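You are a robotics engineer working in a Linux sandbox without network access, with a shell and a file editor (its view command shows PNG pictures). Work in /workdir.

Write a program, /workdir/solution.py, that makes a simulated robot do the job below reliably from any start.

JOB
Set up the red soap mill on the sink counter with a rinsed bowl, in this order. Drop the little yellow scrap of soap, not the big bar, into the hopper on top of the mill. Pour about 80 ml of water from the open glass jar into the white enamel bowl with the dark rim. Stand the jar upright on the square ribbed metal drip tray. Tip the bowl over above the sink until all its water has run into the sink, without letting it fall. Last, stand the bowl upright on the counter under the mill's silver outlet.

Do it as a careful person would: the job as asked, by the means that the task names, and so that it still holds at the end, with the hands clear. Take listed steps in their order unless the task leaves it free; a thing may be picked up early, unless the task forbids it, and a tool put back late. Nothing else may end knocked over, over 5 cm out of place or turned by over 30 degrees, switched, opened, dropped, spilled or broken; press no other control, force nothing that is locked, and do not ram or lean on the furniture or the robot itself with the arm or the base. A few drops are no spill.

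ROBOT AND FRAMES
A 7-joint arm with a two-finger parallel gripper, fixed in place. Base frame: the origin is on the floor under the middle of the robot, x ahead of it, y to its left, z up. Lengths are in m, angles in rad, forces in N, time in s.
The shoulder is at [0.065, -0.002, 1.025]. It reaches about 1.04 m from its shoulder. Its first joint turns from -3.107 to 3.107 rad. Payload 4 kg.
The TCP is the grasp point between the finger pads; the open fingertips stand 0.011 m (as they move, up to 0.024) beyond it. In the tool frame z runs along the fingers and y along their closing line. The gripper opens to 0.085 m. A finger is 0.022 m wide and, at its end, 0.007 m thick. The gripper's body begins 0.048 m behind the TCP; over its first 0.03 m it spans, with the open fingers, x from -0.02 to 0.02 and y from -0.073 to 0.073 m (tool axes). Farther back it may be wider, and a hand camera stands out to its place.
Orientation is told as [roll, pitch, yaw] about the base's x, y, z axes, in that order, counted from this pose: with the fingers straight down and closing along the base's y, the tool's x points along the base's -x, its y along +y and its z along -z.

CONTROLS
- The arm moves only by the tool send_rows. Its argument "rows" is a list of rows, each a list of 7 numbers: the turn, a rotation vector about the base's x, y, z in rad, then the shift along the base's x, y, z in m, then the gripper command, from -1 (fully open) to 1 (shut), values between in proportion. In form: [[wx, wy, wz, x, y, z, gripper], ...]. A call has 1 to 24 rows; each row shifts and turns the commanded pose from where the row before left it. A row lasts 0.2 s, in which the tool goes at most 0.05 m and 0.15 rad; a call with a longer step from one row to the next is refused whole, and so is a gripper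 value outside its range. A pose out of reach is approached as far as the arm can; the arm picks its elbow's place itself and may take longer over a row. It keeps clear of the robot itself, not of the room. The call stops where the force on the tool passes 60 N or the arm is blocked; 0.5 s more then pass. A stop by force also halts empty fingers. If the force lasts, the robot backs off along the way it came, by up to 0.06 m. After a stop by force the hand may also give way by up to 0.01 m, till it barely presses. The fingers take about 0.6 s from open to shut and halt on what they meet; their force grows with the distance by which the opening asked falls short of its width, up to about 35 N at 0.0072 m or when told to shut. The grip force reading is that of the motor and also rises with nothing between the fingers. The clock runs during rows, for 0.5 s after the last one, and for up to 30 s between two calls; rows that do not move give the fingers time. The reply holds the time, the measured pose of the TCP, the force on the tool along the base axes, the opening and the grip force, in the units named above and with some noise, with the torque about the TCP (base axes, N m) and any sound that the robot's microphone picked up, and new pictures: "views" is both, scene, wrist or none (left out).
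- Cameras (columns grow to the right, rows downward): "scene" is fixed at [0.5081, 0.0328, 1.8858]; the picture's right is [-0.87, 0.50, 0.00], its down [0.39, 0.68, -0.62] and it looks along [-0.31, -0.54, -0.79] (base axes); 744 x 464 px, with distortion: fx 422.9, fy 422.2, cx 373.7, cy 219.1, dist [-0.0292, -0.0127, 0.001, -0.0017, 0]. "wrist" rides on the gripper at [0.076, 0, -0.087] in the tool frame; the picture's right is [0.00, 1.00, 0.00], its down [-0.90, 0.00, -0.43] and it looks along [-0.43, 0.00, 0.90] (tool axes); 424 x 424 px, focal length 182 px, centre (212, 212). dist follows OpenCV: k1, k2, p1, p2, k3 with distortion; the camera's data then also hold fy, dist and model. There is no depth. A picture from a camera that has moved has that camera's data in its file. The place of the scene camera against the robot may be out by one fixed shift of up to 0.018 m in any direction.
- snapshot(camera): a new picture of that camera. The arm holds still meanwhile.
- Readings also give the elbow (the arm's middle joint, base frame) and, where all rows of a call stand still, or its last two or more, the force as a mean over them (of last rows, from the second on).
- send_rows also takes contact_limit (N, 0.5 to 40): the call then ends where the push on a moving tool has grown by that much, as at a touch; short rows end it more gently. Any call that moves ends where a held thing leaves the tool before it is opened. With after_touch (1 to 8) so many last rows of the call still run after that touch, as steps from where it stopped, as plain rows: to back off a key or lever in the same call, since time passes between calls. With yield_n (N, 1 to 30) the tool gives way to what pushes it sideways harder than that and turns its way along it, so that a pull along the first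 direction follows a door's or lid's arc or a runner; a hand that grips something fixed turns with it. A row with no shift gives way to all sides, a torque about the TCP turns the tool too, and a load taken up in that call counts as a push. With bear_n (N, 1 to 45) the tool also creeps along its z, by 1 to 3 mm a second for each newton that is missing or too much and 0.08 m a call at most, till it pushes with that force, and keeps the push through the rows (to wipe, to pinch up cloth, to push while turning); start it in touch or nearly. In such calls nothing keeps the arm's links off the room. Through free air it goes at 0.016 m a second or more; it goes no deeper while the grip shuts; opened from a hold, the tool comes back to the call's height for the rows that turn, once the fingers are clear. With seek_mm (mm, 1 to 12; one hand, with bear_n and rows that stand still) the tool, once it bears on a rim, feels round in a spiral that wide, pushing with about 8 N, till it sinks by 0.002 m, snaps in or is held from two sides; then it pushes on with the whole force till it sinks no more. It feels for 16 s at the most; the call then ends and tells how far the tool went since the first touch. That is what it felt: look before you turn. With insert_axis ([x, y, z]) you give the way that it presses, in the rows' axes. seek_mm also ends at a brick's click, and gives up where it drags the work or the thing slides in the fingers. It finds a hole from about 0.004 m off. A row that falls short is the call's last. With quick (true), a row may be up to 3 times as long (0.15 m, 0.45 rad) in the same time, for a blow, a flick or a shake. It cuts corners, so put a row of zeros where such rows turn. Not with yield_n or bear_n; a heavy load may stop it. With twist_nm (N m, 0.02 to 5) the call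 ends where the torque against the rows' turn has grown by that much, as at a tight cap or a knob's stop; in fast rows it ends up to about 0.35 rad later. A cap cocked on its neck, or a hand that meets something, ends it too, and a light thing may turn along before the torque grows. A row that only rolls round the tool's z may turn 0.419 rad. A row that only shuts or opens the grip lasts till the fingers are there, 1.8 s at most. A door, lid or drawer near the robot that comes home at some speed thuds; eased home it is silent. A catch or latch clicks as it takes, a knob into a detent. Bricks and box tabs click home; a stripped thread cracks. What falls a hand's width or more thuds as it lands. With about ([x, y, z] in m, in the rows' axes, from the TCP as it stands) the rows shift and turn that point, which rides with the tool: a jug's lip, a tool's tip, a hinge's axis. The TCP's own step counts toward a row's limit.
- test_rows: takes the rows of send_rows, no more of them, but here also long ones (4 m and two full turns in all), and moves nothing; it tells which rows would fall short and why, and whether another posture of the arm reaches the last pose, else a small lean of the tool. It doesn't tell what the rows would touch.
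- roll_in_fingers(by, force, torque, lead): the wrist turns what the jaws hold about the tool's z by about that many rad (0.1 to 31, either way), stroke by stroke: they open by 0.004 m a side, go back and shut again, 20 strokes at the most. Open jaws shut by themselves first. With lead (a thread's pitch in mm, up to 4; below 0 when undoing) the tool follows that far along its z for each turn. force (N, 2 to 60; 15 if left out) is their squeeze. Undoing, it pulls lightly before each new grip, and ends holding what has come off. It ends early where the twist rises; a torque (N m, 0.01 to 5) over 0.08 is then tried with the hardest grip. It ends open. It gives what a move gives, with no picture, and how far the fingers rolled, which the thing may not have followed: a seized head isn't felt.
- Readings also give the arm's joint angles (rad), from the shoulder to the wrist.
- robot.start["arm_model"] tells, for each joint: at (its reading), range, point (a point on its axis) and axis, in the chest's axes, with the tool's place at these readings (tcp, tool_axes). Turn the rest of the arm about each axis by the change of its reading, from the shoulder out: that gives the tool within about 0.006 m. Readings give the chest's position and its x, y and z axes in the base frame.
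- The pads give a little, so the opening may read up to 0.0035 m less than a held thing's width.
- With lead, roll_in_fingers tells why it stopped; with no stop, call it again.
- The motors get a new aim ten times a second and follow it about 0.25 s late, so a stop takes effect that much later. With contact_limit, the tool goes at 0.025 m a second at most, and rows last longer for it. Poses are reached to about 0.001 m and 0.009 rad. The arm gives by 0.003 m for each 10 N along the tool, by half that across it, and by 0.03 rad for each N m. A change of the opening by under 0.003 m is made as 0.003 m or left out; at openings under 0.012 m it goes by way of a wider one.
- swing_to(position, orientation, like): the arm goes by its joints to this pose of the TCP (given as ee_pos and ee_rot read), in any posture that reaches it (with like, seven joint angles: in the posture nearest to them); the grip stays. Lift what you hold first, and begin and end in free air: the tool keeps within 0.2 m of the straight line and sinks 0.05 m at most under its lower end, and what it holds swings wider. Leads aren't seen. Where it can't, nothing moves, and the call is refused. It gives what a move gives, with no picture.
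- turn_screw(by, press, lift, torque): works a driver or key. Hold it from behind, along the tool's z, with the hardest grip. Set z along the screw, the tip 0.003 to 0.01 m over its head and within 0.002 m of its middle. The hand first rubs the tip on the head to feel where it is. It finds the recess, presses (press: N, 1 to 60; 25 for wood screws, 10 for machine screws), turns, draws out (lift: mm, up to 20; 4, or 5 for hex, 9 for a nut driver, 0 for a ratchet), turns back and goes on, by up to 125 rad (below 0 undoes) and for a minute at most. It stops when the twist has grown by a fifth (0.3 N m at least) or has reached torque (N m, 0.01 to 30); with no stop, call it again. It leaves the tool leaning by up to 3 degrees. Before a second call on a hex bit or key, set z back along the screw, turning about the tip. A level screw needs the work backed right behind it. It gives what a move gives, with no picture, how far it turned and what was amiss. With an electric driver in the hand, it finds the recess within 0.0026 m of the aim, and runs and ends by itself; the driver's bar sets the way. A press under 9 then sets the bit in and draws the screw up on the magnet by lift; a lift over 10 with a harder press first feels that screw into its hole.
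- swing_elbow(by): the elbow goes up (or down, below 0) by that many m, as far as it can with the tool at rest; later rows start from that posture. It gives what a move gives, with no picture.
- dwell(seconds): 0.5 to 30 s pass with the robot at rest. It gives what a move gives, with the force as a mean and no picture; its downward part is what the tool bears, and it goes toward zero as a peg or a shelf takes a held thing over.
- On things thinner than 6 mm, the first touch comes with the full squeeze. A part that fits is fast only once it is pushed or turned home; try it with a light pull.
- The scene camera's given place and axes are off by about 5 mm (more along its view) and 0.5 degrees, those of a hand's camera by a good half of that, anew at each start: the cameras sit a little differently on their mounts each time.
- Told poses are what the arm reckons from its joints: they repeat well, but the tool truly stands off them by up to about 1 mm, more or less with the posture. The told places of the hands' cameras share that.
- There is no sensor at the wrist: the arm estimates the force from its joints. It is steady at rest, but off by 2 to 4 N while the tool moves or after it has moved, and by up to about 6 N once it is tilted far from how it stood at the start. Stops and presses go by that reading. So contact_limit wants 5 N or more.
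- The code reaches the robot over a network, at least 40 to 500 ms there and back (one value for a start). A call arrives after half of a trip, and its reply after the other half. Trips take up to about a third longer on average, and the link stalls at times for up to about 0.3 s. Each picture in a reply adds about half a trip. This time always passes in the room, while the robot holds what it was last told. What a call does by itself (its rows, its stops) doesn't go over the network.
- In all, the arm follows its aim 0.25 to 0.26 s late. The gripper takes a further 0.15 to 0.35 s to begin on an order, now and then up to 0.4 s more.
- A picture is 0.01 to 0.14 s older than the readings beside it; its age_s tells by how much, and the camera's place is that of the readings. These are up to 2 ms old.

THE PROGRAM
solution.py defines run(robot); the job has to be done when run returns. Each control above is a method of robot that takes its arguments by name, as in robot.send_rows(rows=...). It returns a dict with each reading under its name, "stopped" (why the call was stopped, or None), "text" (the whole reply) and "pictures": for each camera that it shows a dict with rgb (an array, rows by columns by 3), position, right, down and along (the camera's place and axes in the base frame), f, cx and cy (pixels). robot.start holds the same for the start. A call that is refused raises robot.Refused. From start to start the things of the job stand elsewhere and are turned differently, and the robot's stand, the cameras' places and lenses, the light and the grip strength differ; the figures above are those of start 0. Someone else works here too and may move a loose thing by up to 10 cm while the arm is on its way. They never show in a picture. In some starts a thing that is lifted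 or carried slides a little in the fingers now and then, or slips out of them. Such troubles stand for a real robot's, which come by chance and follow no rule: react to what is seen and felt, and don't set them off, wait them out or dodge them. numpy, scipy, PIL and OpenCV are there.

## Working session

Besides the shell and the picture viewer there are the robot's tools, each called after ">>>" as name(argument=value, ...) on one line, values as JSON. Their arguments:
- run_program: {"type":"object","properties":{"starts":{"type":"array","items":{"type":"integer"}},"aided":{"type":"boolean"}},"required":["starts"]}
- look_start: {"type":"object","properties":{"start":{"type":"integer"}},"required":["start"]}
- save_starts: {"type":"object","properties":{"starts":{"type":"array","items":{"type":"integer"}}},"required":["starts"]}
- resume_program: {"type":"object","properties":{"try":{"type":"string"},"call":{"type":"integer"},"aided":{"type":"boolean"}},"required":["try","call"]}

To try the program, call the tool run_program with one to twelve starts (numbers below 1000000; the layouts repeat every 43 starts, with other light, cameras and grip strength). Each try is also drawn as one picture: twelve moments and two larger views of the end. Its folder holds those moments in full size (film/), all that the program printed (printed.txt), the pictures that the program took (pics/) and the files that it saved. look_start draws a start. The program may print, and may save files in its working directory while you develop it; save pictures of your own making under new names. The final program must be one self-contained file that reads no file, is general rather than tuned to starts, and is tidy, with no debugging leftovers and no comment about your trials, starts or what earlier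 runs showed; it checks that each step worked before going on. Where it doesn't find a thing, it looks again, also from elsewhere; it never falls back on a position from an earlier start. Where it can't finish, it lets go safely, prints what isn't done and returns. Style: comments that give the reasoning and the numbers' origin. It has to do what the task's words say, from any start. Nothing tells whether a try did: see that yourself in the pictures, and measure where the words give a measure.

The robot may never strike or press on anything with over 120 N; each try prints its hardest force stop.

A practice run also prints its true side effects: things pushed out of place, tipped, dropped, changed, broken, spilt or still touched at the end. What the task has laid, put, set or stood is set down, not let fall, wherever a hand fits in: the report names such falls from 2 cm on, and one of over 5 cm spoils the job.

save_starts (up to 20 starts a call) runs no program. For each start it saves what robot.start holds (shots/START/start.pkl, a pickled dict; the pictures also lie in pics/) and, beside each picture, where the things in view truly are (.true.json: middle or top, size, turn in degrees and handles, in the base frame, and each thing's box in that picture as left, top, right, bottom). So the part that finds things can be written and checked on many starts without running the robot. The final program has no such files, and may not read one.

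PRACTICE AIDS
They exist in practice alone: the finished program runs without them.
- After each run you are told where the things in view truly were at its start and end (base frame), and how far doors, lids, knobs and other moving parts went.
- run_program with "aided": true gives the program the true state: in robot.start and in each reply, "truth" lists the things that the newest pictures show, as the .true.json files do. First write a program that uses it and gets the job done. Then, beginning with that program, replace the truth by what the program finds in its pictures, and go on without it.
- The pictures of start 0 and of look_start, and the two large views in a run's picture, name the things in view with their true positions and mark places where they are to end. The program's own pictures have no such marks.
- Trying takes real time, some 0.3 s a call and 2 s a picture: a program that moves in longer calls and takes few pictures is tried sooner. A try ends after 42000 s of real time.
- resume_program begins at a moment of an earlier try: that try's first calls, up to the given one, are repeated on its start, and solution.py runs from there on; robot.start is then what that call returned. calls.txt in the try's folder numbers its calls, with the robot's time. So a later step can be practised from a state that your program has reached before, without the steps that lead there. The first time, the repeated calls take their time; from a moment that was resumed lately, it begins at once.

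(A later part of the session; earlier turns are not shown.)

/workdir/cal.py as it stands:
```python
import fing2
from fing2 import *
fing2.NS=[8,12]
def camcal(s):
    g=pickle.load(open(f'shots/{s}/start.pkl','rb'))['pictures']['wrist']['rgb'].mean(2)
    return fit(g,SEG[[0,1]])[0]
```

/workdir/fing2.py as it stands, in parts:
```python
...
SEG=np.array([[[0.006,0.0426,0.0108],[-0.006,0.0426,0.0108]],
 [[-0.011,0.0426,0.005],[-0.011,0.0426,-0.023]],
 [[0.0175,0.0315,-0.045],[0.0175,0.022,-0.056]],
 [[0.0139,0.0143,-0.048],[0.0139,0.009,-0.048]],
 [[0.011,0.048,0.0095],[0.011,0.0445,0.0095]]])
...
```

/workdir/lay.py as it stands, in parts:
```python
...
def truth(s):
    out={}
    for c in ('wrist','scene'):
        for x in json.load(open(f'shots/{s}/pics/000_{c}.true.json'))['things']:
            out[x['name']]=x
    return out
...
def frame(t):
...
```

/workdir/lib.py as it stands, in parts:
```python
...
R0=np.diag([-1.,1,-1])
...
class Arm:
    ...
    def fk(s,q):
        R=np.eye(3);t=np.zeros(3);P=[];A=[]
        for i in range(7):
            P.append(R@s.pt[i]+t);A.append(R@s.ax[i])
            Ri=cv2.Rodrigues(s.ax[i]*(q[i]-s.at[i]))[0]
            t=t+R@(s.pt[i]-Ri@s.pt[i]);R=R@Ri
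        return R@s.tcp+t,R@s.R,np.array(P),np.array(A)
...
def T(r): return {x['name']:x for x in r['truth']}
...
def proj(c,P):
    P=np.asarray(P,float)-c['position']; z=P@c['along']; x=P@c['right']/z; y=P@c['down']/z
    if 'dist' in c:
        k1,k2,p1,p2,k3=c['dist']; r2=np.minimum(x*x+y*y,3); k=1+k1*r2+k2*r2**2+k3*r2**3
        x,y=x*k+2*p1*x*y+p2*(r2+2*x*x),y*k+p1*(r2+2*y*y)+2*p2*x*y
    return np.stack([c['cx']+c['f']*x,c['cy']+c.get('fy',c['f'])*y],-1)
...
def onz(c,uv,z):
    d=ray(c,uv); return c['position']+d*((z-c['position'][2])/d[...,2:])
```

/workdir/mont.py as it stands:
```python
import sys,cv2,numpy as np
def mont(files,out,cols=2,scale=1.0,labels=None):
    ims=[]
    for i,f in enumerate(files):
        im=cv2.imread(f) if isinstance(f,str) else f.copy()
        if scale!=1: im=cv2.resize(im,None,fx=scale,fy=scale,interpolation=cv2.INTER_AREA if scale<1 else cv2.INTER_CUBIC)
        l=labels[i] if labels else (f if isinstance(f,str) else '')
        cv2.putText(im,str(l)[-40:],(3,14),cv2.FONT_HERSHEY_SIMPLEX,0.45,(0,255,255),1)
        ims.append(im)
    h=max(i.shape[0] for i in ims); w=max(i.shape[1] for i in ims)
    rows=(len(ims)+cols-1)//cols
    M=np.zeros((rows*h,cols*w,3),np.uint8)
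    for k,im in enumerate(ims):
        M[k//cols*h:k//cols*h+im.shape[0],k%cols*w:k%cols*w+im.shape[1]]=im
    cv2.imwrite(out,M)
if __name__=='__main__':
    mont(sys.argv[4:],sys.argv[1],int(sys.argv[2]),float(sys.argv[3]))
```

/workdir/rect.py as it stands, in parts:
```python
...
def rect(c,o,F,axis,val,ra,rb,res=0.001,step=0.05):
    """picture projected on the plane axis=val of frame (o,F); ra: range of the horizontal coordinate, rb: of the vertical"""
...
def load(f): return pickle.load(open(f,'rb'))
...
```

View /workdir/v/a.png

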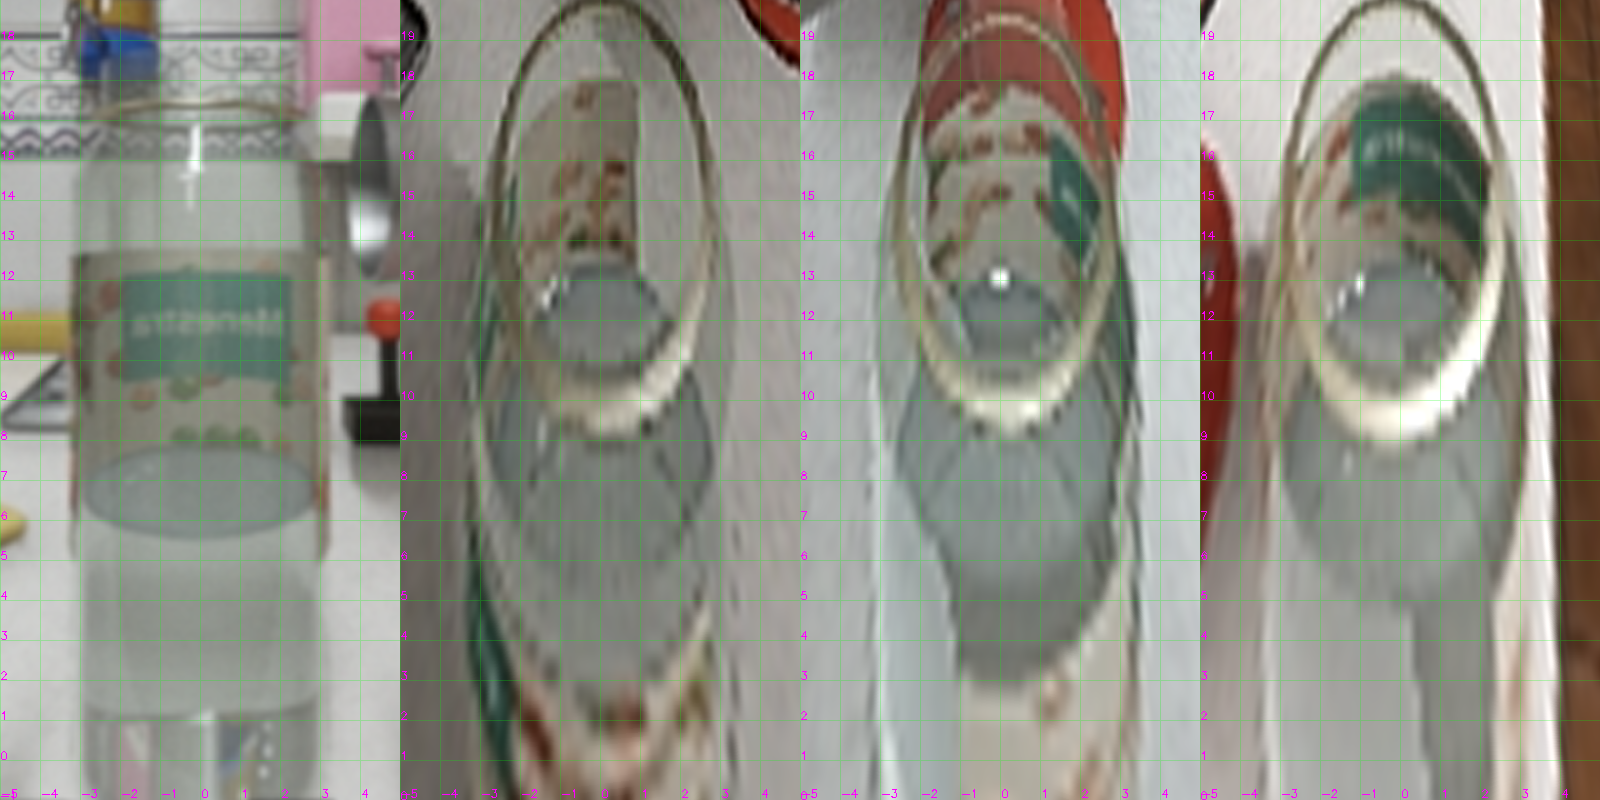

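View /workdir/v/b.png

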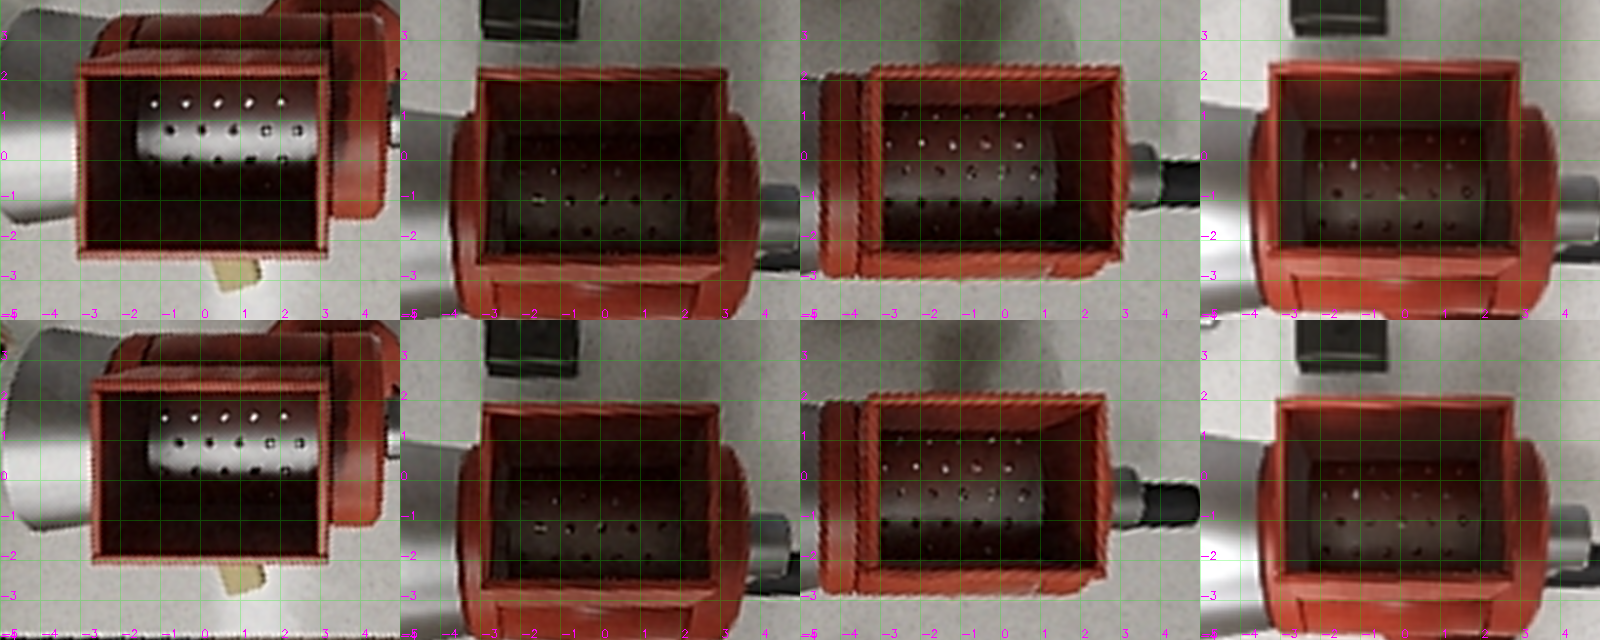

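```bash
cd /workdir; python3 - <<'E'
from cal import *
from mont import mont
C=[]
for s in range(60):
    d=pickle.load(open(f'shots/{s}/start.pkl','rb')); c=dict(d['pictures']['scene']); c.update(ee_pos=d['ee_pos'],ee_rot=d['ee_rot'],s=s); C.append(c)
for f in glob.glob('runs/00[56]*/s*.pkl'): c=load(f); c['s']=f; C.append(c)
ims=[];lab=[]
for ax,k in (('y',1),('x',0)):
    sc=[]
    for c in C:
        R=Rof(c); p=np.array(c['ee_pos'])-0.12*R[:,2]; d=p-c['position']; n=np.linalg.norm(d); uv=proj(c,np.array([p-0.12*R[:,2],p+0.13*R[:,2]]))
        if (uv>15).all() and (uv<[730,450]).all(): sc.append((abs(d@R[:,k]/n)**6*c['f']/n,c))
    for _,c in sorted(sc,key=lambda x:-x[0])[:4]:
        ims.append(rect(c,np.array(c['ee_pos']),Rof(c),ax,0,(-0.12,0.12),(-0.38,0.04),0.0006,0.02)); lab.append(c['s'])
mont(ims,'v/a.png',4,labels=lab)
ims=[]
for s in (4,7,8,3):
    c=C[s]; ims.append(rect(c,np.zeros(3),np.eye(3),'y',0,(-0.5,0.3),(0.6,1.9),0.002,0.1))
mont(ims,'v/b.png',4)
E
```

```text
(no output)
```

View /workdir/v/a.png

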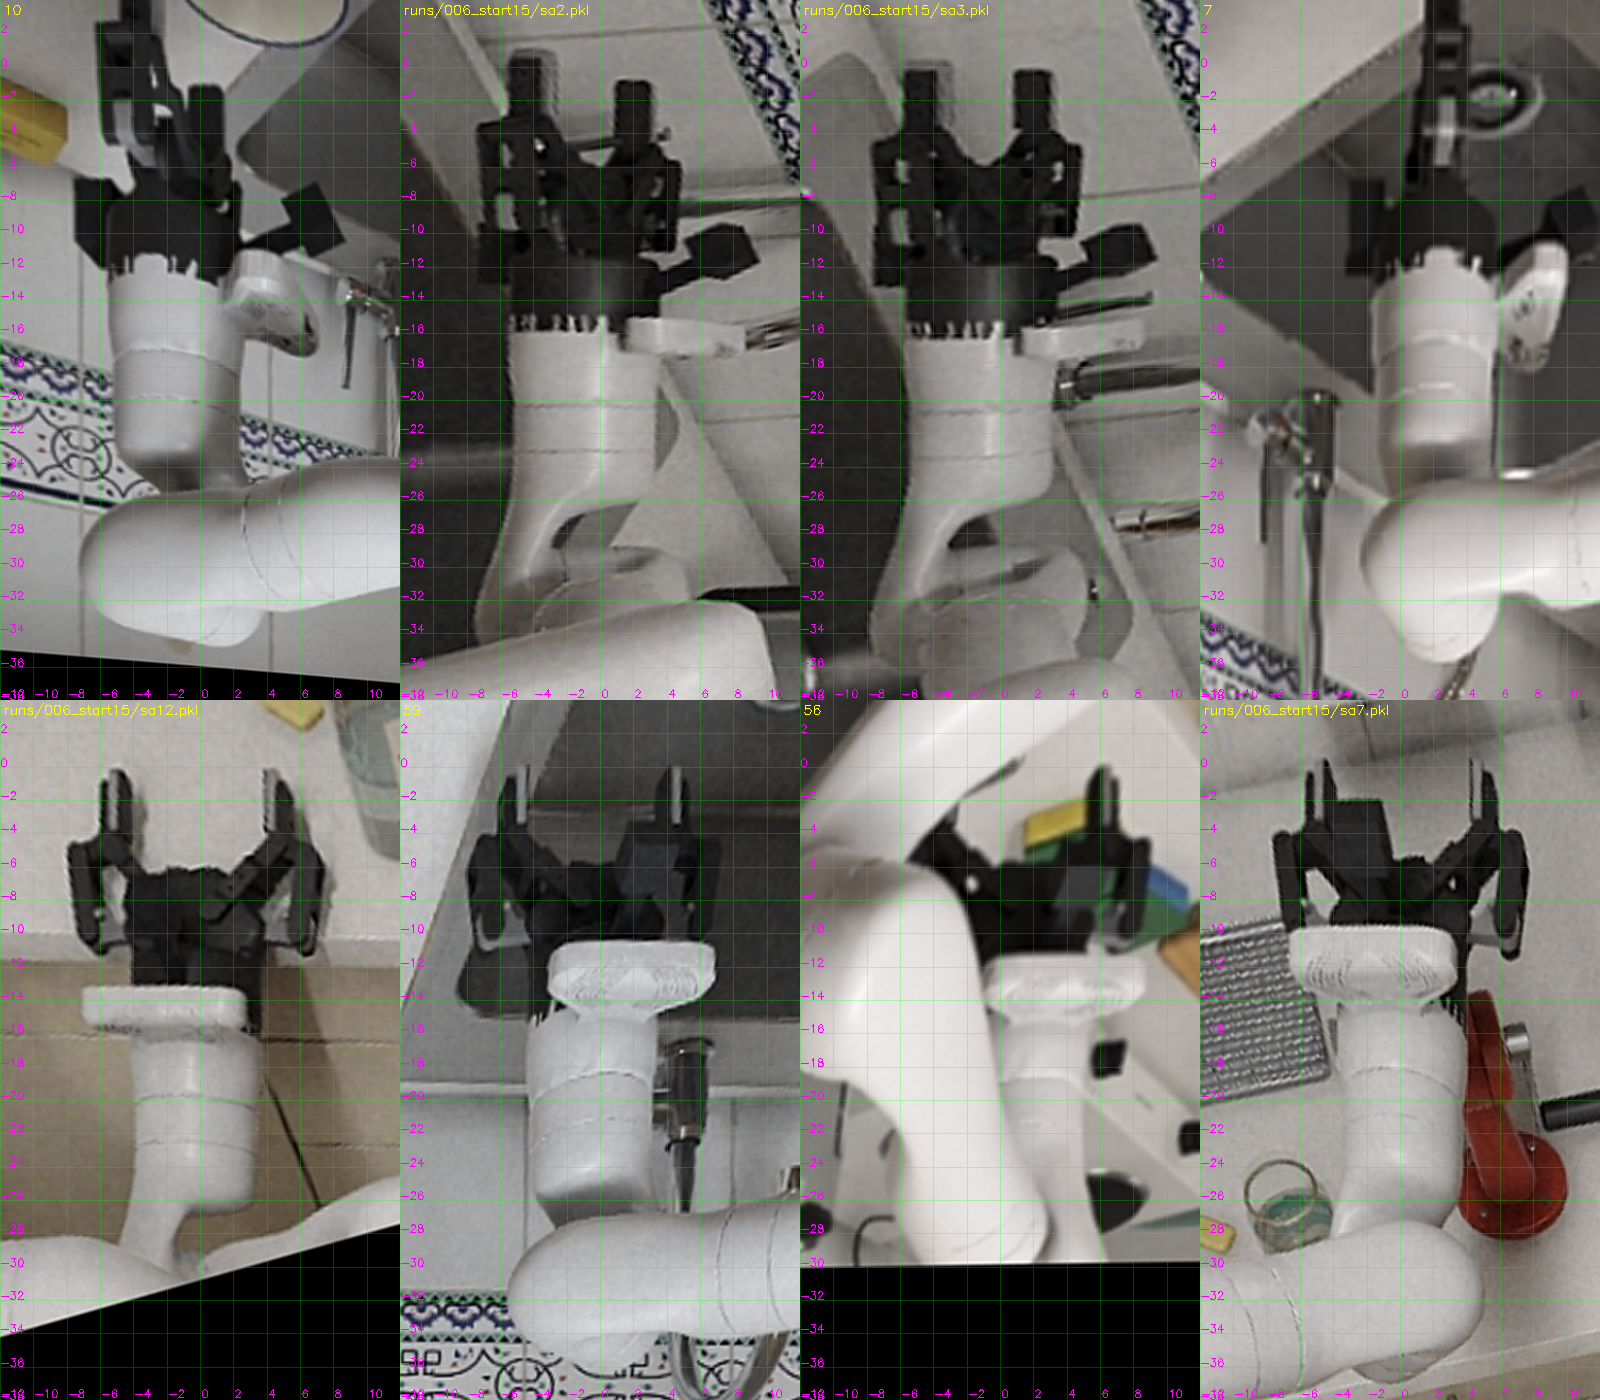

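View /workdir/v/b.png

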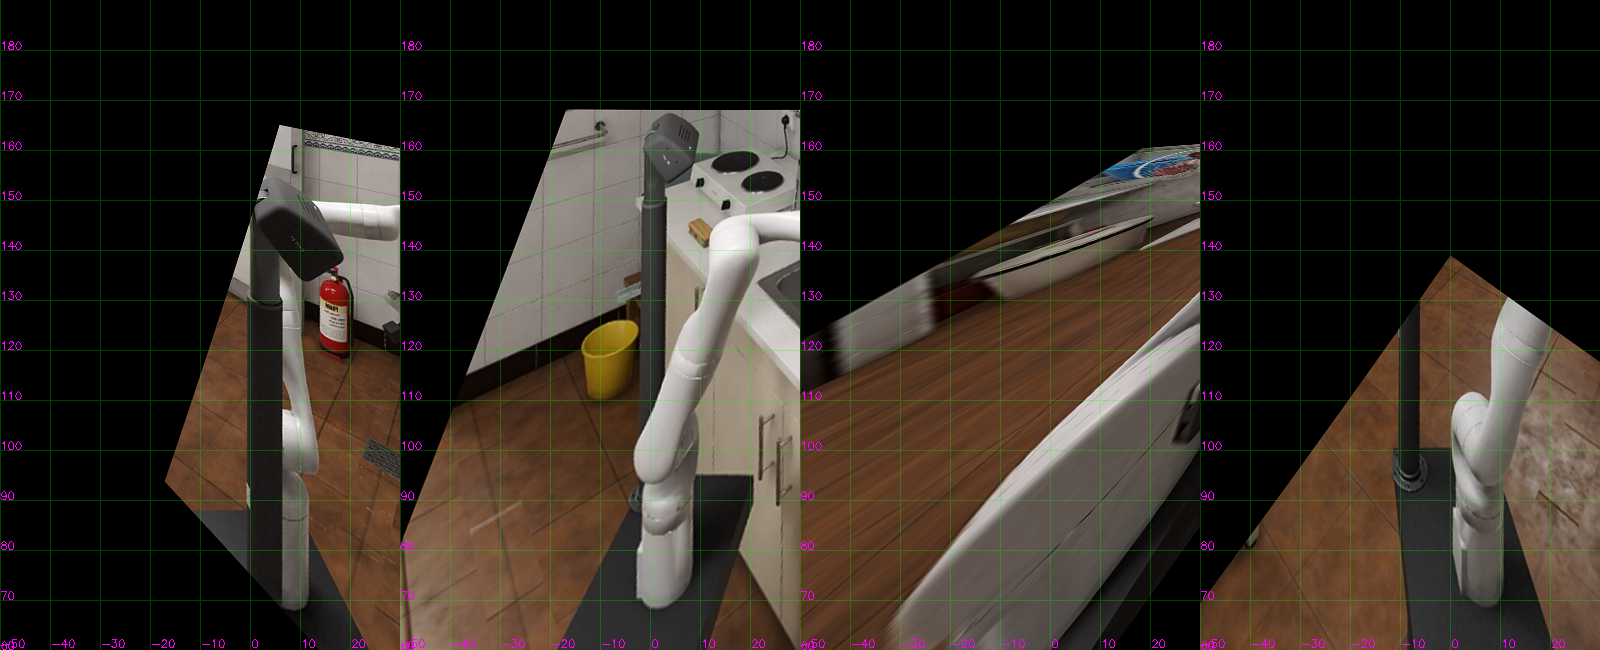

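```bash
cd /workdir
python3 - <<'E'
from rect import *
for s,uv in ((3,(88,197)),(5,(8,372)),(8,(1410-744,430))):
    c=pickle.load(open(f'shots/{s}/start.pkl','rb'))['pictures']['scene']; print(onz(c,np.array(uv,float),0.745))
A=Arm(pickle.load(open('shots/0/start.pkl','rb'))); print(A.fk(np.zeros(7))[3].round(2).tolist())
E
mkdir -p parts; cat > parts/a_head.py <<'E'
"""Set up the soap mill with a rinsed bowl.

The steps: soap scrap into the hopper, about 80 ml from the jar into the bowl, jar onto the drip
tray, bowl emptied over the sink, bowl under the mill's outlet.

Things are found by matching their known shapes against the pictures. Every move is first played
through on a model of the arm among the things found, for many ways of gripping and carrying at
once, and the way with the most room is taken. All poses are in the base frame, in m and rad.
"""
import itertools

import cv2
import numpy as np
from scipy.ndimage import map_coordinates
from scipy.optimize import brentq, minimize
from scipy.spatial.transform import Rotation

# Sizes of the things, measured in calibrated close-up pictures. Heights count from a thing's foot.
COUNTER_Z = 0.91
SOAP_SIZE = np.array([0.040, 0.026, 0.012])
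JAR_R, JAR_H = 0.032, 0.173
JAR_RING_R, JAR_RING_H = 0.0275, 0.162      # the tan thread ring under the mouth
JAR_LIP_R = 0.026
BOWL_R, BOWL_H, BOWL_FOOT_R = 0.060, 0.060, 0.042   # BOWL_R, BOWL_H: middle of the dark rim
BOWL_FLARE = np.radians(17)                 # the wall's lean
TRAY_HALF, TRAY_H, TRAY_FLOOR = 0.085, 0.012, 0.003
HOPPER_HALF = np.array([0.029, 0.022])      # the opening; its long side lies along the drum
HOPPER_Z = 1.128
OUTLET_X = -0.088                           # the outlet's mouth, from the hopper along the drum

# The hand (from the robot's description).
OPEN = 0.085
TOOL_DOWN = np.diag([-1.0, 1.0, -1.0])      # the tool's axes at orientation [0, 0, 0]
CAMERA_AT = np.array([0.076, 0.0, -0.087])
CAMERA_DIP = np.arcsin(0.43)                # it looks this much toward the fingers

UP = np.array([0.0, 0.0, 1.0])


class Failed(Exception):
    """A step can't be done."""


# ---------------------------------------------------------------------------------- geometry
# All of these work on single values and on arrays of them.

def vec(x, y, z):
    return np.stack(np.broadcast_arrays(x, y, z), -1).astype(float)


def norm(v):
    return np.linalg.norm(v, axis=-1)


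def heading(angle):
    return vec(np.cos(angle), np.sin(angle), 0)


def bearing(v):
    return np.arctan2(v[..., 1], v[..., 0])


def wrap(angle):
    return (angle + np.pi) % (2 * np.pi) - np.pi


def turn(rotvec):
    rotvec = np.asarray(rotvec, float)
    return Rotation.from_rotvec(rotvec.reshape(-1, 3)).as_matrix().reshape(rotvec.shape + (3,))


def yawed(angle):
    return turn(vec(0, 0, angle))


def inverse(R):
    return np.swapaxes(R, -1, -2)


def apply(R, v):
    return (R @ np.asarray(v, float)[..., None])[..., 0]


def turn_between(R0, R1):
    return Rotation.from_matrix(R1 @ inverse(R0)).as_rotvec()


def pointing(azimuth, pitch):
    """Tool axes for fingers that point along azimuth, pitch below the level, camera on top."""
    return yawed(azimuth) @ turn(vec(0, np.pi / 2 + pitch, 0)) @ yawed(np.pi)


def circle(radius, z, count):
    return radius * heading(np.linspace(0, 2 * np.pi, count, endpoint=False)) + z * UP


def grid(*axes):
    return np.stack(np.meshgrid(*axes, indexing='ij'), -1).reshape(-1, len(axes))


def to_world(place, points):
    """Points of a thing that stands at place = (x, y, yaw); their z stays as it is."""
    return np.asarray(points, float) @ inverse(yawed(place[2])) + vec(place[0], place[1], 0)


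def to_local(place, points):
    return (np.asarray(points, float) - vec(place[0], place[1], 0)) @ yawed(place[2])


def foot(place):
    return vec(place[0], place[1], COUNTER_Z)


def fingertip(width):
    """How far the tips stand beyond the TCP. The fingers swing on 57 mm links: 11 mm when open,
    24 mm when shut."""
    return np.sqrt(0.057 ** 2 - (width / 2 - 0.0053) ** 2) - 0.0321


E
cat > parts/b_model.py <<'E'
# ---------------------------------------------------------------------------------- the arm

class Arm:
    """Kinematics from robot.start['arm_model'], for many postures at once."""

    def __init__(self, start):
        model = start['arm_model']
        self.low, self.high = np.array(model['range']).T
        self.at = np.array(model['at'])
        self.axes = np.array(model['axis']) / norm(model['axis'])[:, None]
        self.points = np.array(model['point']) + start['chest position']
        self.tcp = np.array(model['tcp']) + start['chest position']
        self.tool = Rotation.from_matrix(np.array(model['tool_axes']).T).as_matrix()
        self.cross = np.cross(np.eye(3), self.axes[:, None])
        # With all joints at 0 the arm stands straight up; postures() starts from there.
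        tcp, tool, points, axes = (a[0] for a in self.forward(np.zeros((1, 7))))
        self.shoulder = vec(points[0, 0], points[0, 1], points[1, 2])
        self.upper, self.fore, self.hand = np.diff([*points[[1, 3, 5], 2], tcp[2]])
        self.signs, self.tool_upright = np.sign(axes[:, 1] + axes[:, 2]), tool

    def forward(self, q):
        """The TCP, the tool's axes, and each joint's point and axis."""
        R, shift = np.tile(np.eye(3), (len(q), 1, 1)), np.zeros((len(q), 3))
        points, axes = [], []
        for i, K in enumerate(self.cross):
            points.append(R @ self.points[i] + shift)
            axes.append(R @ self.axes[i])
            angle = (q[:, i] - self.at[i])[:, None, None]
            R = R @ (np.eye(3) + np.sin(angle) * K + (1 - np.cos(angle)) * (K @ K))
            shift = points[-1] - R @ self.points[i]
        return R @ self.tcp + shift, R @ self.tool, np.stack(points, 1), np.stack(axes, 1)

    def track(self, q, p, R, rounds=2):
        """Go to a nearby pose with the least joint motion, which is how the arm follows rows."""
        for _ in range(rounds):
            tcp, tool, points, axes = self.forward(q)
            error = np.hstack([p - tcp, 0.5 * np.cross(tool, R, axis=1).sum(2)])
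            Jt = np.concatenate([np.cross(axes, tcp[:, None] - points), axes], 2)
            step = apply(Jt, np.linalg.solve(inverse(Jt) @ Jt + 1e-4 * np.eye(6),
                                             error[..., None])[..., 0])
            q = q + np.clip(step, -0.5, 0.5)
        return q

    def postures(self, p, R, swivel, flip):
        """Joint angles for poses, with the elbow swung by swivel from straight up and the wrist
        bent either way (flip). Solved as if shoulder and wrist were balls, then refined."""
        reach = p - self.hand * R[:, :, 2] - self.shoulder
        length = np.clip(norm(reach), 0.15, self.upper + self.fore - 1e-3)
        elbow = np.arccos((length ** 2 - self.upper ** 2 - self.fore ** 2)
                          / (2 * self.upper * self.fore))
        lean = np.arccos(reach[:, 2] / norm(reach)) - np.arctan2(
            self.fore * np.sin(elbow), self.upper + self.fore * np.cos(elbow))
        upper = (turn(reach * (swivel / norm(reach))[:, None])
                 @ yawed(bearing(reach)) @ turn(vec(0, lean, 0)))
        wrist = inverse(upper @ turn(vec(0, elbow, 0))) @ R @ self.tool_upright.T

        def zyz(M, side):
            return vec(np.arctan2(side * M[:, 1, 2], side * M[:, 0, 2]),
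                       side * np.arccos(np.clip(M[:, 2, 2], -1, 1)),
                       np.arctan2(side * M[:, 2, 1], -side * M[:, 2, 0]))

        # Of the shoulder's two solutions, the one that leaves joint 3 nearer its middle.
        shoulder = zyz(upper, np.where(upper[:, 2, 0] <= 0, 1, -1))
        q = np.hstack([shoulder, elbow[:, None], zyz(wrist, flip)]) * self.signs
        return self.track(q, p, R, rounds=4)

    def limit_room(self, q):
        """Room to the joints' ends. Joints 1, 3, 5 and 7 count half: they run fastest when the
        arm strays from the plan. A nearly straight elbow counts as an end."""
        room = np.minimum(q - self.low, self.high - q) * [0.5, 1, 0.5, 1, 0.5, 1, 0.5]
        return np.minimum(room.min(1), q[:, 3] - 0.3)


def hand_balls(width):
    """Balls (x, y, z, radius; tool frame) that cover the hand, fitted to side views of it. The
    first PAD_BALLS are the finger pads."""
    half, tip = width / 2, fingertip(width)
    finger = [(0.006, half + 0.004, tip - 0.005, 0.0055), (-0.006, half + 0.004, tip - 0.005, 0.0055),
              (0.004, half + 0.006, tip - 0.018, 0.008), (-0.004, half + 0.006, tip - 0.018, 0.008),
              (0, half + 0.009, tip - 0.032, 0.013),
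              (0.007, half + 0.017, tip - 0.047, 0.015), (-0.007, half + 0.017, tip - 0.047, 0.015),
              (0, half + 0.015, tip - 0.072, 0.018), (0, half + 0.015, tip - 0.097, 0.018),
              (0, 0.016, -0.072, 0.025),                                # palm
              (-0.048, 0.01, -0.11, 0.026),                             # plug on the back
              (0.075, 0.033, -0.153, 0.022)]                            # sensor bar on the wrist
    middle = [(0.081, 0, -0.099, 0.031), (0.07, 0, -0.145, 0.028),      # camera, sensor bar
              (0, 0, -0.095, 0.042), (0, 0, -0.13, 0.047), (0, 0, -0.17, 0.048),
              (0, 0, -0.21, 0.046), (0, 0, -0.25, 0.05)]
    return np.array([(x, side * y, z, r) for x, y, z, r in finger for side in (1, -1)] + middle)


PAD_BALLS = 10
# Balls along the arm: share of the way from elbow to wrist (below 0: back to the shoulder), radius.
LINK_BALLS = np.array([(-0.5, 0.065), (-0.25, 0.065), (0, 0.08), (0.25, 0.062), (0.5, 0.055),
                       (0.75, 0.058), (1, 0.072)])
# Balls that fill the things when they are carried, from their foot.
LOAD_BALLS = {
    'soap': np.array([(x, y, 0.006, 0.0065) for x in (-0.014, 0, 0.014) for y in (-0.007, 0.007)]),
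    'jar': np.array([(0, 0, z, JAR_R + 0.001) for z in (0.033, 0.06, 0.087, 0.114, 0.141)]
                    + [(*p, 0.011) for p in circle(0.022, 0.011, 6)]
                    + [(*p, 0.009) for p in circle(0.021, JAR_H - 0.008, 8)]),
    'bowl': np.array([(*p, 0.011) for p in circle(BOWL_R - 0.006, BOWL_H - 0.007, 16)]
                     + [(*p, 0.018) for p in circle(BOWL_FOOT_R - 0.012, 0.018, 8)]),
}


# ---------------------------------------------------------------------------------- the room

class Solid:
    """A box (three half sizes) or a cylinder (radius, half length) to keep clear of."""

    def __init__(self, name, centre, axes, half):
        self.name = name
        self.centre, self.axes, self.half = (np.float32(a) for a in (centre, axes, half))
        self.span = np.abs(axes) @ (half if len(half) == 3 else [half[0], *half])

    def distance(self, points):
        local = np.abs((points - self.centre) @ self.axes)
        if len(self.half) == 2:
            local = np.stack([np.hypot(local[..., 0], local[..., 1]), local[..., 2]], -1)
        beyond = local - self.half
        return norm(np.maximum(beyond, 0)) + np.minimum(beyond.max(-1), 0)


def box(name, place, x, y, z):
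    low, high = np.array([x, y, z]).T
    return Solid(name, to_world(place, (low + high) / 2), yawed(place[2]), (high - low) / 2)


def rod(name, place, a, b, radius):
    a, b = to_world(place, [a, b])
    axes = np.linalg.svd([b - a])[2][::-1].T
    return Solid(name, (a + b) / 2, axes, [radius, norm(b - a) / 2])


def stand_solids():
    """The robot's own camera mast and pedestal, in the base frame."""
    base = (0, 0, 0)
    return [rod('mast', base, (-0.06, 0.17, 0.7), (-0.06, 0.17, 1.6), 0.04),
            box('mast', base, (-0.09, 0.06), (0.11, 0.23), (1.5, 1.65)),
            rod('pedestal', base, (0.06, 0, 0.7), (0.06, 0, 1.09), 0.07)]


def room_solids(room):
    """What is built in round the sink. The room's frame starts on the counter's front edge
    before the middle of the sink, with x to the right and y toward the wall."""
    arch = [(0, 0.55, 0.9), (0, 0.55, 1.18), (0, 0.51, 1.245), (0, 0.445, 1.262), (0, 0.385, 1.24),
            (0, 0.352, 1.185), (0, 0.35, 1.11)]
    return [box('counter', room, (-2, 2), (-0.005, 1), (0, COUNTER_Z)),
            box('drawers', room, (-2, 2), (-0.05, 1), (0, 0.85)),
            box('wall', room, (-2, 2), (0.61, 1), (0, 3)),
            box('cupboard', room, (-2, 2), (0.22, 1), (1.6, 3)),
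            box('ledge', room, (-0.3, 0.6), (0.48, 1), (0, 0.95)),          # soap bar, plug
            box('kettle', room, (-2, -0.3), (0.04, 1), (0, 1.15)),
            box('cup', room, (0.895, 2), (0.04, 1), (0, 0.99)),
            box('washer', room, (1.1, 2), (-0.1, 1), (0, 1.25)),
            box('dispensers', room, (0.655, 1.0), (0.405, 1), (1.09, 1.36)),
            rod('filter', room, (0.48, 0.57, 1.175), (0.48, 0.57, 1.6), 0.055),
            rod('spout', room, (0.48, 0.383, 1.143), (0.48, 0.383, 1.205), 0.009),
            rod('spout', room, (0.48, 0.38, 1.197), (0.48, 0.53, 1.197), 0.011),
            box('spout', room, (0.465, 0.545), (0.435, 0.465), (1.195, 1.24)),
            box('tap', room, (-0.03, 0.085), (0.52, 0.6), (0, 1.07))
            ] + [rod('tap', room, a, b, 0.018) for a, b in zip(arch, arch[1:])]


def thing_solids(name, place):
    z = COUNTER_Z
    if name == 'mill':
        return [rod(name, place, (-0.093, 0, 1.054), (0.055, 0, 1.054), 0.038),     # outlet, drum
                box(name, place, (-0.032, 0.032), (-0.025, 0.025), (1.06, HOPPER_Z)),
                rod(name, place, (0.024, 0, z), (0.012, 0, 1.03), 0.022),           # column
                rod(name, place, (0.022, 0, z), (0.022, 0, z + 0.012), 0.05),       # foot
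                box(name, place, (0.05, 0.072), (-0.012, 0.012), (0.968, 1.068)),   # crank
                rod(name, place, (0.06, 0, 0.98), (0.132, 0, 0.98), 0.011)]
    if name == 'pusher':
        return [box(name, place, (-0.027, 0.027), (-0.02, 0.02), (z, z + 0.028)),
                rod(name, place, (0, 0, z), (0, 0, z + 0.083), 0.014)]
    if name == 'tray':
        return [box(name, place, (-TRAY_HALF, TRAY_HALF), (-TRAY_HALF, TRAY_HALF), (z, z + TRAY_H))]
    if name == 'soap':
        return [box(name, place, (-0.02, 0.02), (-0.013, 0.013), (z, z + SOAP_SIZE[2]))]
    if name == 'jar':
        return [rod(name, place, (0, 0, z), (0, 0, z + JAR_H), JAR_R)]
    return [rod(name, place, (0, 0, z), (0, 0, z + 0.03), 0.052),                   # bowl
            rod(name, place, (0, 0, z + 0.03), (0, 0, z + BOWL_H + 0.002), BOWL_R + 0.002)]


class Space:
    """Tells how much room the robot has, with a given opening and load, among the solids."""

    ENOUGH = 0.035      # more room than this earns nothing
    LEAST = 0.003       # less is refused: things are placed to about 2 mm, and the balls are roomy

    def __init__(self, arm, solids, width=OPEN, load=None, touch=(), rest=('counter',)):
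        """touch: what the fingers go for; rest: what the load may stand on."""
        self.arm, self.solids, self.load = arm, solids, load
        self.hand, self.touch, self.rest = hand_balls(width), touch, rest

    def room(self, points, p, R, hold_p=None, hold_R=None):
        """points: of the joints; hold_p, hold_R: the load's foot and axes in the tool frame."""
        shoulder, elbow, wrist = points[:, 1, None], points[:, 3, None], points[:, 5, None]
        share = LINK_BALLS[:, :1]
        centres = [p[:, None] + self.hand[:, :3] @ inverse(R),
                   elbow + np.abs(share) * np.where(share < 0, shoulder - elbow, wrist - elbow)]
        radii = [self.hand[:, 3], LINK_BALLS[:, 1]]
        if self.load:
            balls = LOAD_BALLS[self.load]
            centres.append((p + apply(R, hold_p))[:, None] + balls[:, :3] @ inverse(R @ hold_R))
            radii.append(balls[:, 3])
        centres, radii = np.float32(np.concatenate(centres, 1)), np.float32(np.concatenate(radii))
        index = np.arange(len(radii))
        is_load = index >= len(self.hand) + len(LINK_BALLS)
        is_link = (index >= len(self.hand)) & ~is_load
        reach = radii[:, None] + self.ENOUGH
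        low, high = centres.min(0) - reach, centres.max(0) + reach
        room = np.full(len(p), self.ENOUGH)
        for solid in self.solids:
            near = ((high > solid.centre - solid.span) & (low < solid.centre + solid.span)).all(1)
            if solid.name in self.touch:
                near &= index >= (PAD_BALLS if solid.name == 'counter' else len(self.hand) - 7)
            if solid.name in self.rest:
                near &= ~is_load
            if solid.name == 'pedestal':
                near[len(self.hand)] = False
            if near.any():
                room = np.minimum(room, (solid.distance(centres[:, near]) - radii[near]).min(1))
        # The hand and its load against the upper arm.
        along = np.float32((elbow - shoulder) / self.arm.upper)
        offset = centres[:, ~is_link] - np.float32(shoulder)
        offset -= along * np.clip((offset * along).sum(-1, keepdims=True), 0, self.arm.upper)
        return np.minimum(room, (norm(offset) - radii[~is_link]).min(1) - 0.08)

    def judge(self, q, hold_p=None, hold_R=None):
        """For postures: their poses, how near they come to anything and to a joint's end (each
        from 0 for far to 1), and whether they are allowed."""
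        p, R, points, _ = self.arm.forward(q)
        room, limit = self.room(points, p, R, hold_p, hold_R), self.arm.limit_room(q)
        return (p, R, (1 - room / self.ENOUGH) ** 2, np.maximum(1 - limit / 0.45, 0) ** 2,
                (room > self.LEAST) & (limit > 0.09))


E
cat > parts/c_plan.py <<'E'
# ---------------------------------------------------------------------------------- planning

class Ways:
    """Many candidate ways at once: each attribute is an array with one entry a way.

    q, p, R: the joints and the tool's pose where the way has got to; cost: the lower the better;
    route_p, route_R: the poses that it has passed; hold_p, hold_R: the load in the tool frame.
    """

    def __init__(self, **arrays):
        self.__dict__.update(arrays)

    def __len__(self):
        return len(self.cost)

    def __getitem__(self, which):
        return Ways(**{name: a[which] for name, a in vars(self).items()})

    @staticmethod
    def one(**values):
        return Ways(cost=np.zeros(1), **{name: np.array([v]) for name, v in values.items()})

    def keep(self, allowed):
        if not allowed.any():
            raise Failed('there is no clear way for the arm')
        return self[allowed]

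    def fork(self, **options):
        """Every way with every mix of the options."""
        mixes = grid(*options.values())
        ways = self[np.repeat(np.arange(len(self)), len(mixes))]
        for name, column in zip(options, mixes.T):
            setattr(ways, name, np.tile(column, len(self)))
        return ways

    def best(self, count, each=None):
        """The cheapest; with each, only the cheapest of those that are alike in these values."""
        order = np.argsort(self.cost)
        if each is not None:
            order = order[np.sort(np.unique(np.round(each, 3)[order], axis=0, return_index=True)[1])]
        return self[order[:count]]

    def holds(self):
        return getattr(self, 'hold_p', None), getattr(self, 'hold_R', None)

    def tool_for(self, foot_p, axes):
        """The tool's pose that puts the load's foot and axes there."""
        R = axes @ inverse(self.hold_R)
        return foot_p - apply(R, self.hold_p), R

    def load_pose(self):
        return self.p + apply(self.R, self.hold_p), self.R @ self.hold_R

    def begin_route(self):
        self.route_p, self.route_R = self.p[:, None], self.R[:, None]
        return self

    def posed(self, space, p, R):
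        """Start at these poses, in all postures that are clear there."""
        self.p, self.R = p, R
        ways = self.fork(swivel=np.radians([0, -25, 25, -50, 50, -75, 75]), flip=[1, -1])
        ways.q = space.arm.postures(ways.p, ways.R, ways.swivel, ways.flip)
        p, _, near, strain, allowed = space.judge(ways.q, *ways.holds())
        ways.cost = ways.cost + near + strain + 0.1 * ways.swivel ** 2
        ways.first_q = ways.q
        return ways.keep(allowed & (norm(p - ways.p) < 0.001)).begin_route()

    def straight(self, space, p, R=None, stride=0.02):
        """Go on in a straight line, as rows would. Ways that don't get through are dropped."""
        R = self.R if R is None else R
        ways = self[:]
        ways.route_p = np.concatenate([self.route_p, p[:, None]], 1)
        ways.route_R = np.concatenate([self.route_R, R[:, None]], 1)
        ways.shift, ways.spin, ways.p, ways.R = p - self.p, turn_between(self.R, R), p, R
        # A turn swings the hand's far parts about 0.2 m out.
        ways.steps = np.ceil(np.maximum(norm(ways.shift), 0.2 * norm(ways.spin)) / stride - 1e-6)
        ways.worst = np.zeros(len(ways))
        q, cost, allowed = ways.q.copy(), ways.cost.copy(), np.ones(len(ways), bool)
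        for step in range(1, int(ways.steps.max()) + 1):
            i = np.flatnonzero(allowed & (ways.steps >= step))
            if not len(i):
                break
            left = 1 - step / ways.steps[i, None]
            goal = p[i] - left * ways.shift[i]
            next_q = space.arm.track(q[i], goal, turn(-left * ways.spin[i]) @ R[i])
            got, _, near, strain, clear = space.judge(
                next_q, *(h if h is None else h[i] for h in ways.holds()))
            # Joints that race mean a pose near a singular one, where the arm leaves the plan.
            race = np.abs(next_q - q[i]).max(1) * 0.02 / stride
            allowed[i] = clear & (race < 0.45) & (norm(got - goal) < 0.002)
            ways.worst[i] = np.maximum(ways.worst[i], near + strain + 4 * race ** 2)
            cost[i] += stride * (0.5 + 2 * near + 2 * race)
            q[i] = next_q
        ways.q, ways.cost = q, cost + ways.worst
        return ways.keep(allowed)

    def carried(self, space, count):
        """Carry the load upright to goal_p, goal_R. It goes as low as the things between allow,
        straight or round them, and may first be drawn back out of a tight place."""
        ways = self.fork(height=[0.025, 0.08, 0.15, 0.235], aside=[0, -0.1, 0.1], back=[0, 0.07])
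        ways = ways.keep((ways.aside == 0) | (ways.height < 0.1))
        ways.cost = ways.cost + 4 * ways.height + 2 * np.abs(ways.aside) + 2 * ways.back
        ways = ways.straight(space, ways.p - ways.back[:, None] * ways.out_of(), stride=0.012)
        ways.level = np.maximum(COUNTER_Z + ways.height - apply(ways.R, ways.hold_p)[:, 2],
                                np.minimum(ways.p[:, 2], ways.goal_p[:, 2]))
        ways = ways.straight(space, vec(*ways.p.T[:2], ways.level), stride=0.012)
        middle = ((ways.p + ways.goal_p) / 2
                  + ways.aside[:, None] * heading(bearing(ways.goal_p - ways.p) + np.pi / 2))
        ways = ways.straight(space, vec(*middle.T[:2], ways.level),
                             turn(turn_between(ways.R, ways.goal_R) / 2) @ ways.R)
        ways = ways.straight(space, vec(*ways.goal_p.T[:2], ways.level), ways.goal_R)
        ways = ways.straight(space, ways.goal_p, stride=0.012)
        return ways.best(count, each=np.hstack([ways.first_q, ways.goal_p, ways.goal_R[:, 0]]))

    def out_of(self):
        """The level direction in which the fingers point; none if they point down."""
        return self.R[:, :, 2] * [1, 1, 0]


def swing_cost(space, starts, ends, hold):
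    """The cost of going straight by the joints from starts to ends; infinite if not clear."""
    steps = np.ceil(np.abs(ends - starts).max(1) / 0.04).clip(1)
    cost, worst = np.abs(ends - starts).max(1), np.zeros(len(ends))
    for step in range(1, int(steps.max()) + 1):
        i = np.flatnonzero(np.isfinite(cost) & (steps >= step))
        if not len(i):
            break
        q = starts[i] + (ends - starts)[i] * step / steps[i, None]
        p, R, points, _ = space.arm.forward(q)
        room = space.room(points, p, R, *hold)
        # Near its ends a swing may be as tight as they are; between, it needs 2 cm.
        from_end = np.minimum(step, steps[i] - step)
        cost[i[room < np.minimum(space.LEAST + 0.003 * from_end, 0.02)]] = np.inf
        worst[i] = np.maximum(worst[i], 1 - room / space.ENOUGH)
    return cost + worst


def plan_swing(space, start, end, hold, rng):
    """Postures that lead from start to end by the joints: straight, or by one or two others."""
    if np.isfinite(swing_cost(space, start[None], end[None], hold)[0]):
        return [end]
    for spread in (0.3, 0.6):
        vias = start + (end - start) * rng.uniform(0, 1, (400, 1)) + rng.normal(0, spread, (400, 7))
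        _, _, near, _, allowed = space.judge(vias, *hold)
        vias = vias[allowed & (near == 0)]
        if not len(vias):
            continue
        there = swing_cost(space, np.tile(start, (len(vias), 1)), vias, hold)
        on = swing_cost(space, vias, np.tile(end, (len(vias), 1)), hold)
        if np.isfinite(there + on).any():
            return [vias[np.argmin(there + on)], end]
        a, b = grid(np.argsort(there)[:10], np.argsort(on)[:10]).T
        total = there[a] + swing_cost(space, vias[a], vias[b], hold) + on[b]
        if np.isfinite(total).any():
            return [vias[a[np.argmin(total)]], vias[b[np.argmin(total)]], end]
    return None


E
```

```text
[-0.05759819  0.18509195  0.745     ]
[-0.0714752   0.16011275  0.745     ]
[-0.04729421  0.15273847  0.745     ]
[[0.0, 0.0, 1.0], [-0.0, 1.0, 0.0], [0.0, 0.0, -1.0], [-0.0, 1.0, 0.0], [0.0, 0.0, -1.0], [-0.0, 1.0, 0.0], [0.0, 0.0, -1.0]]
```

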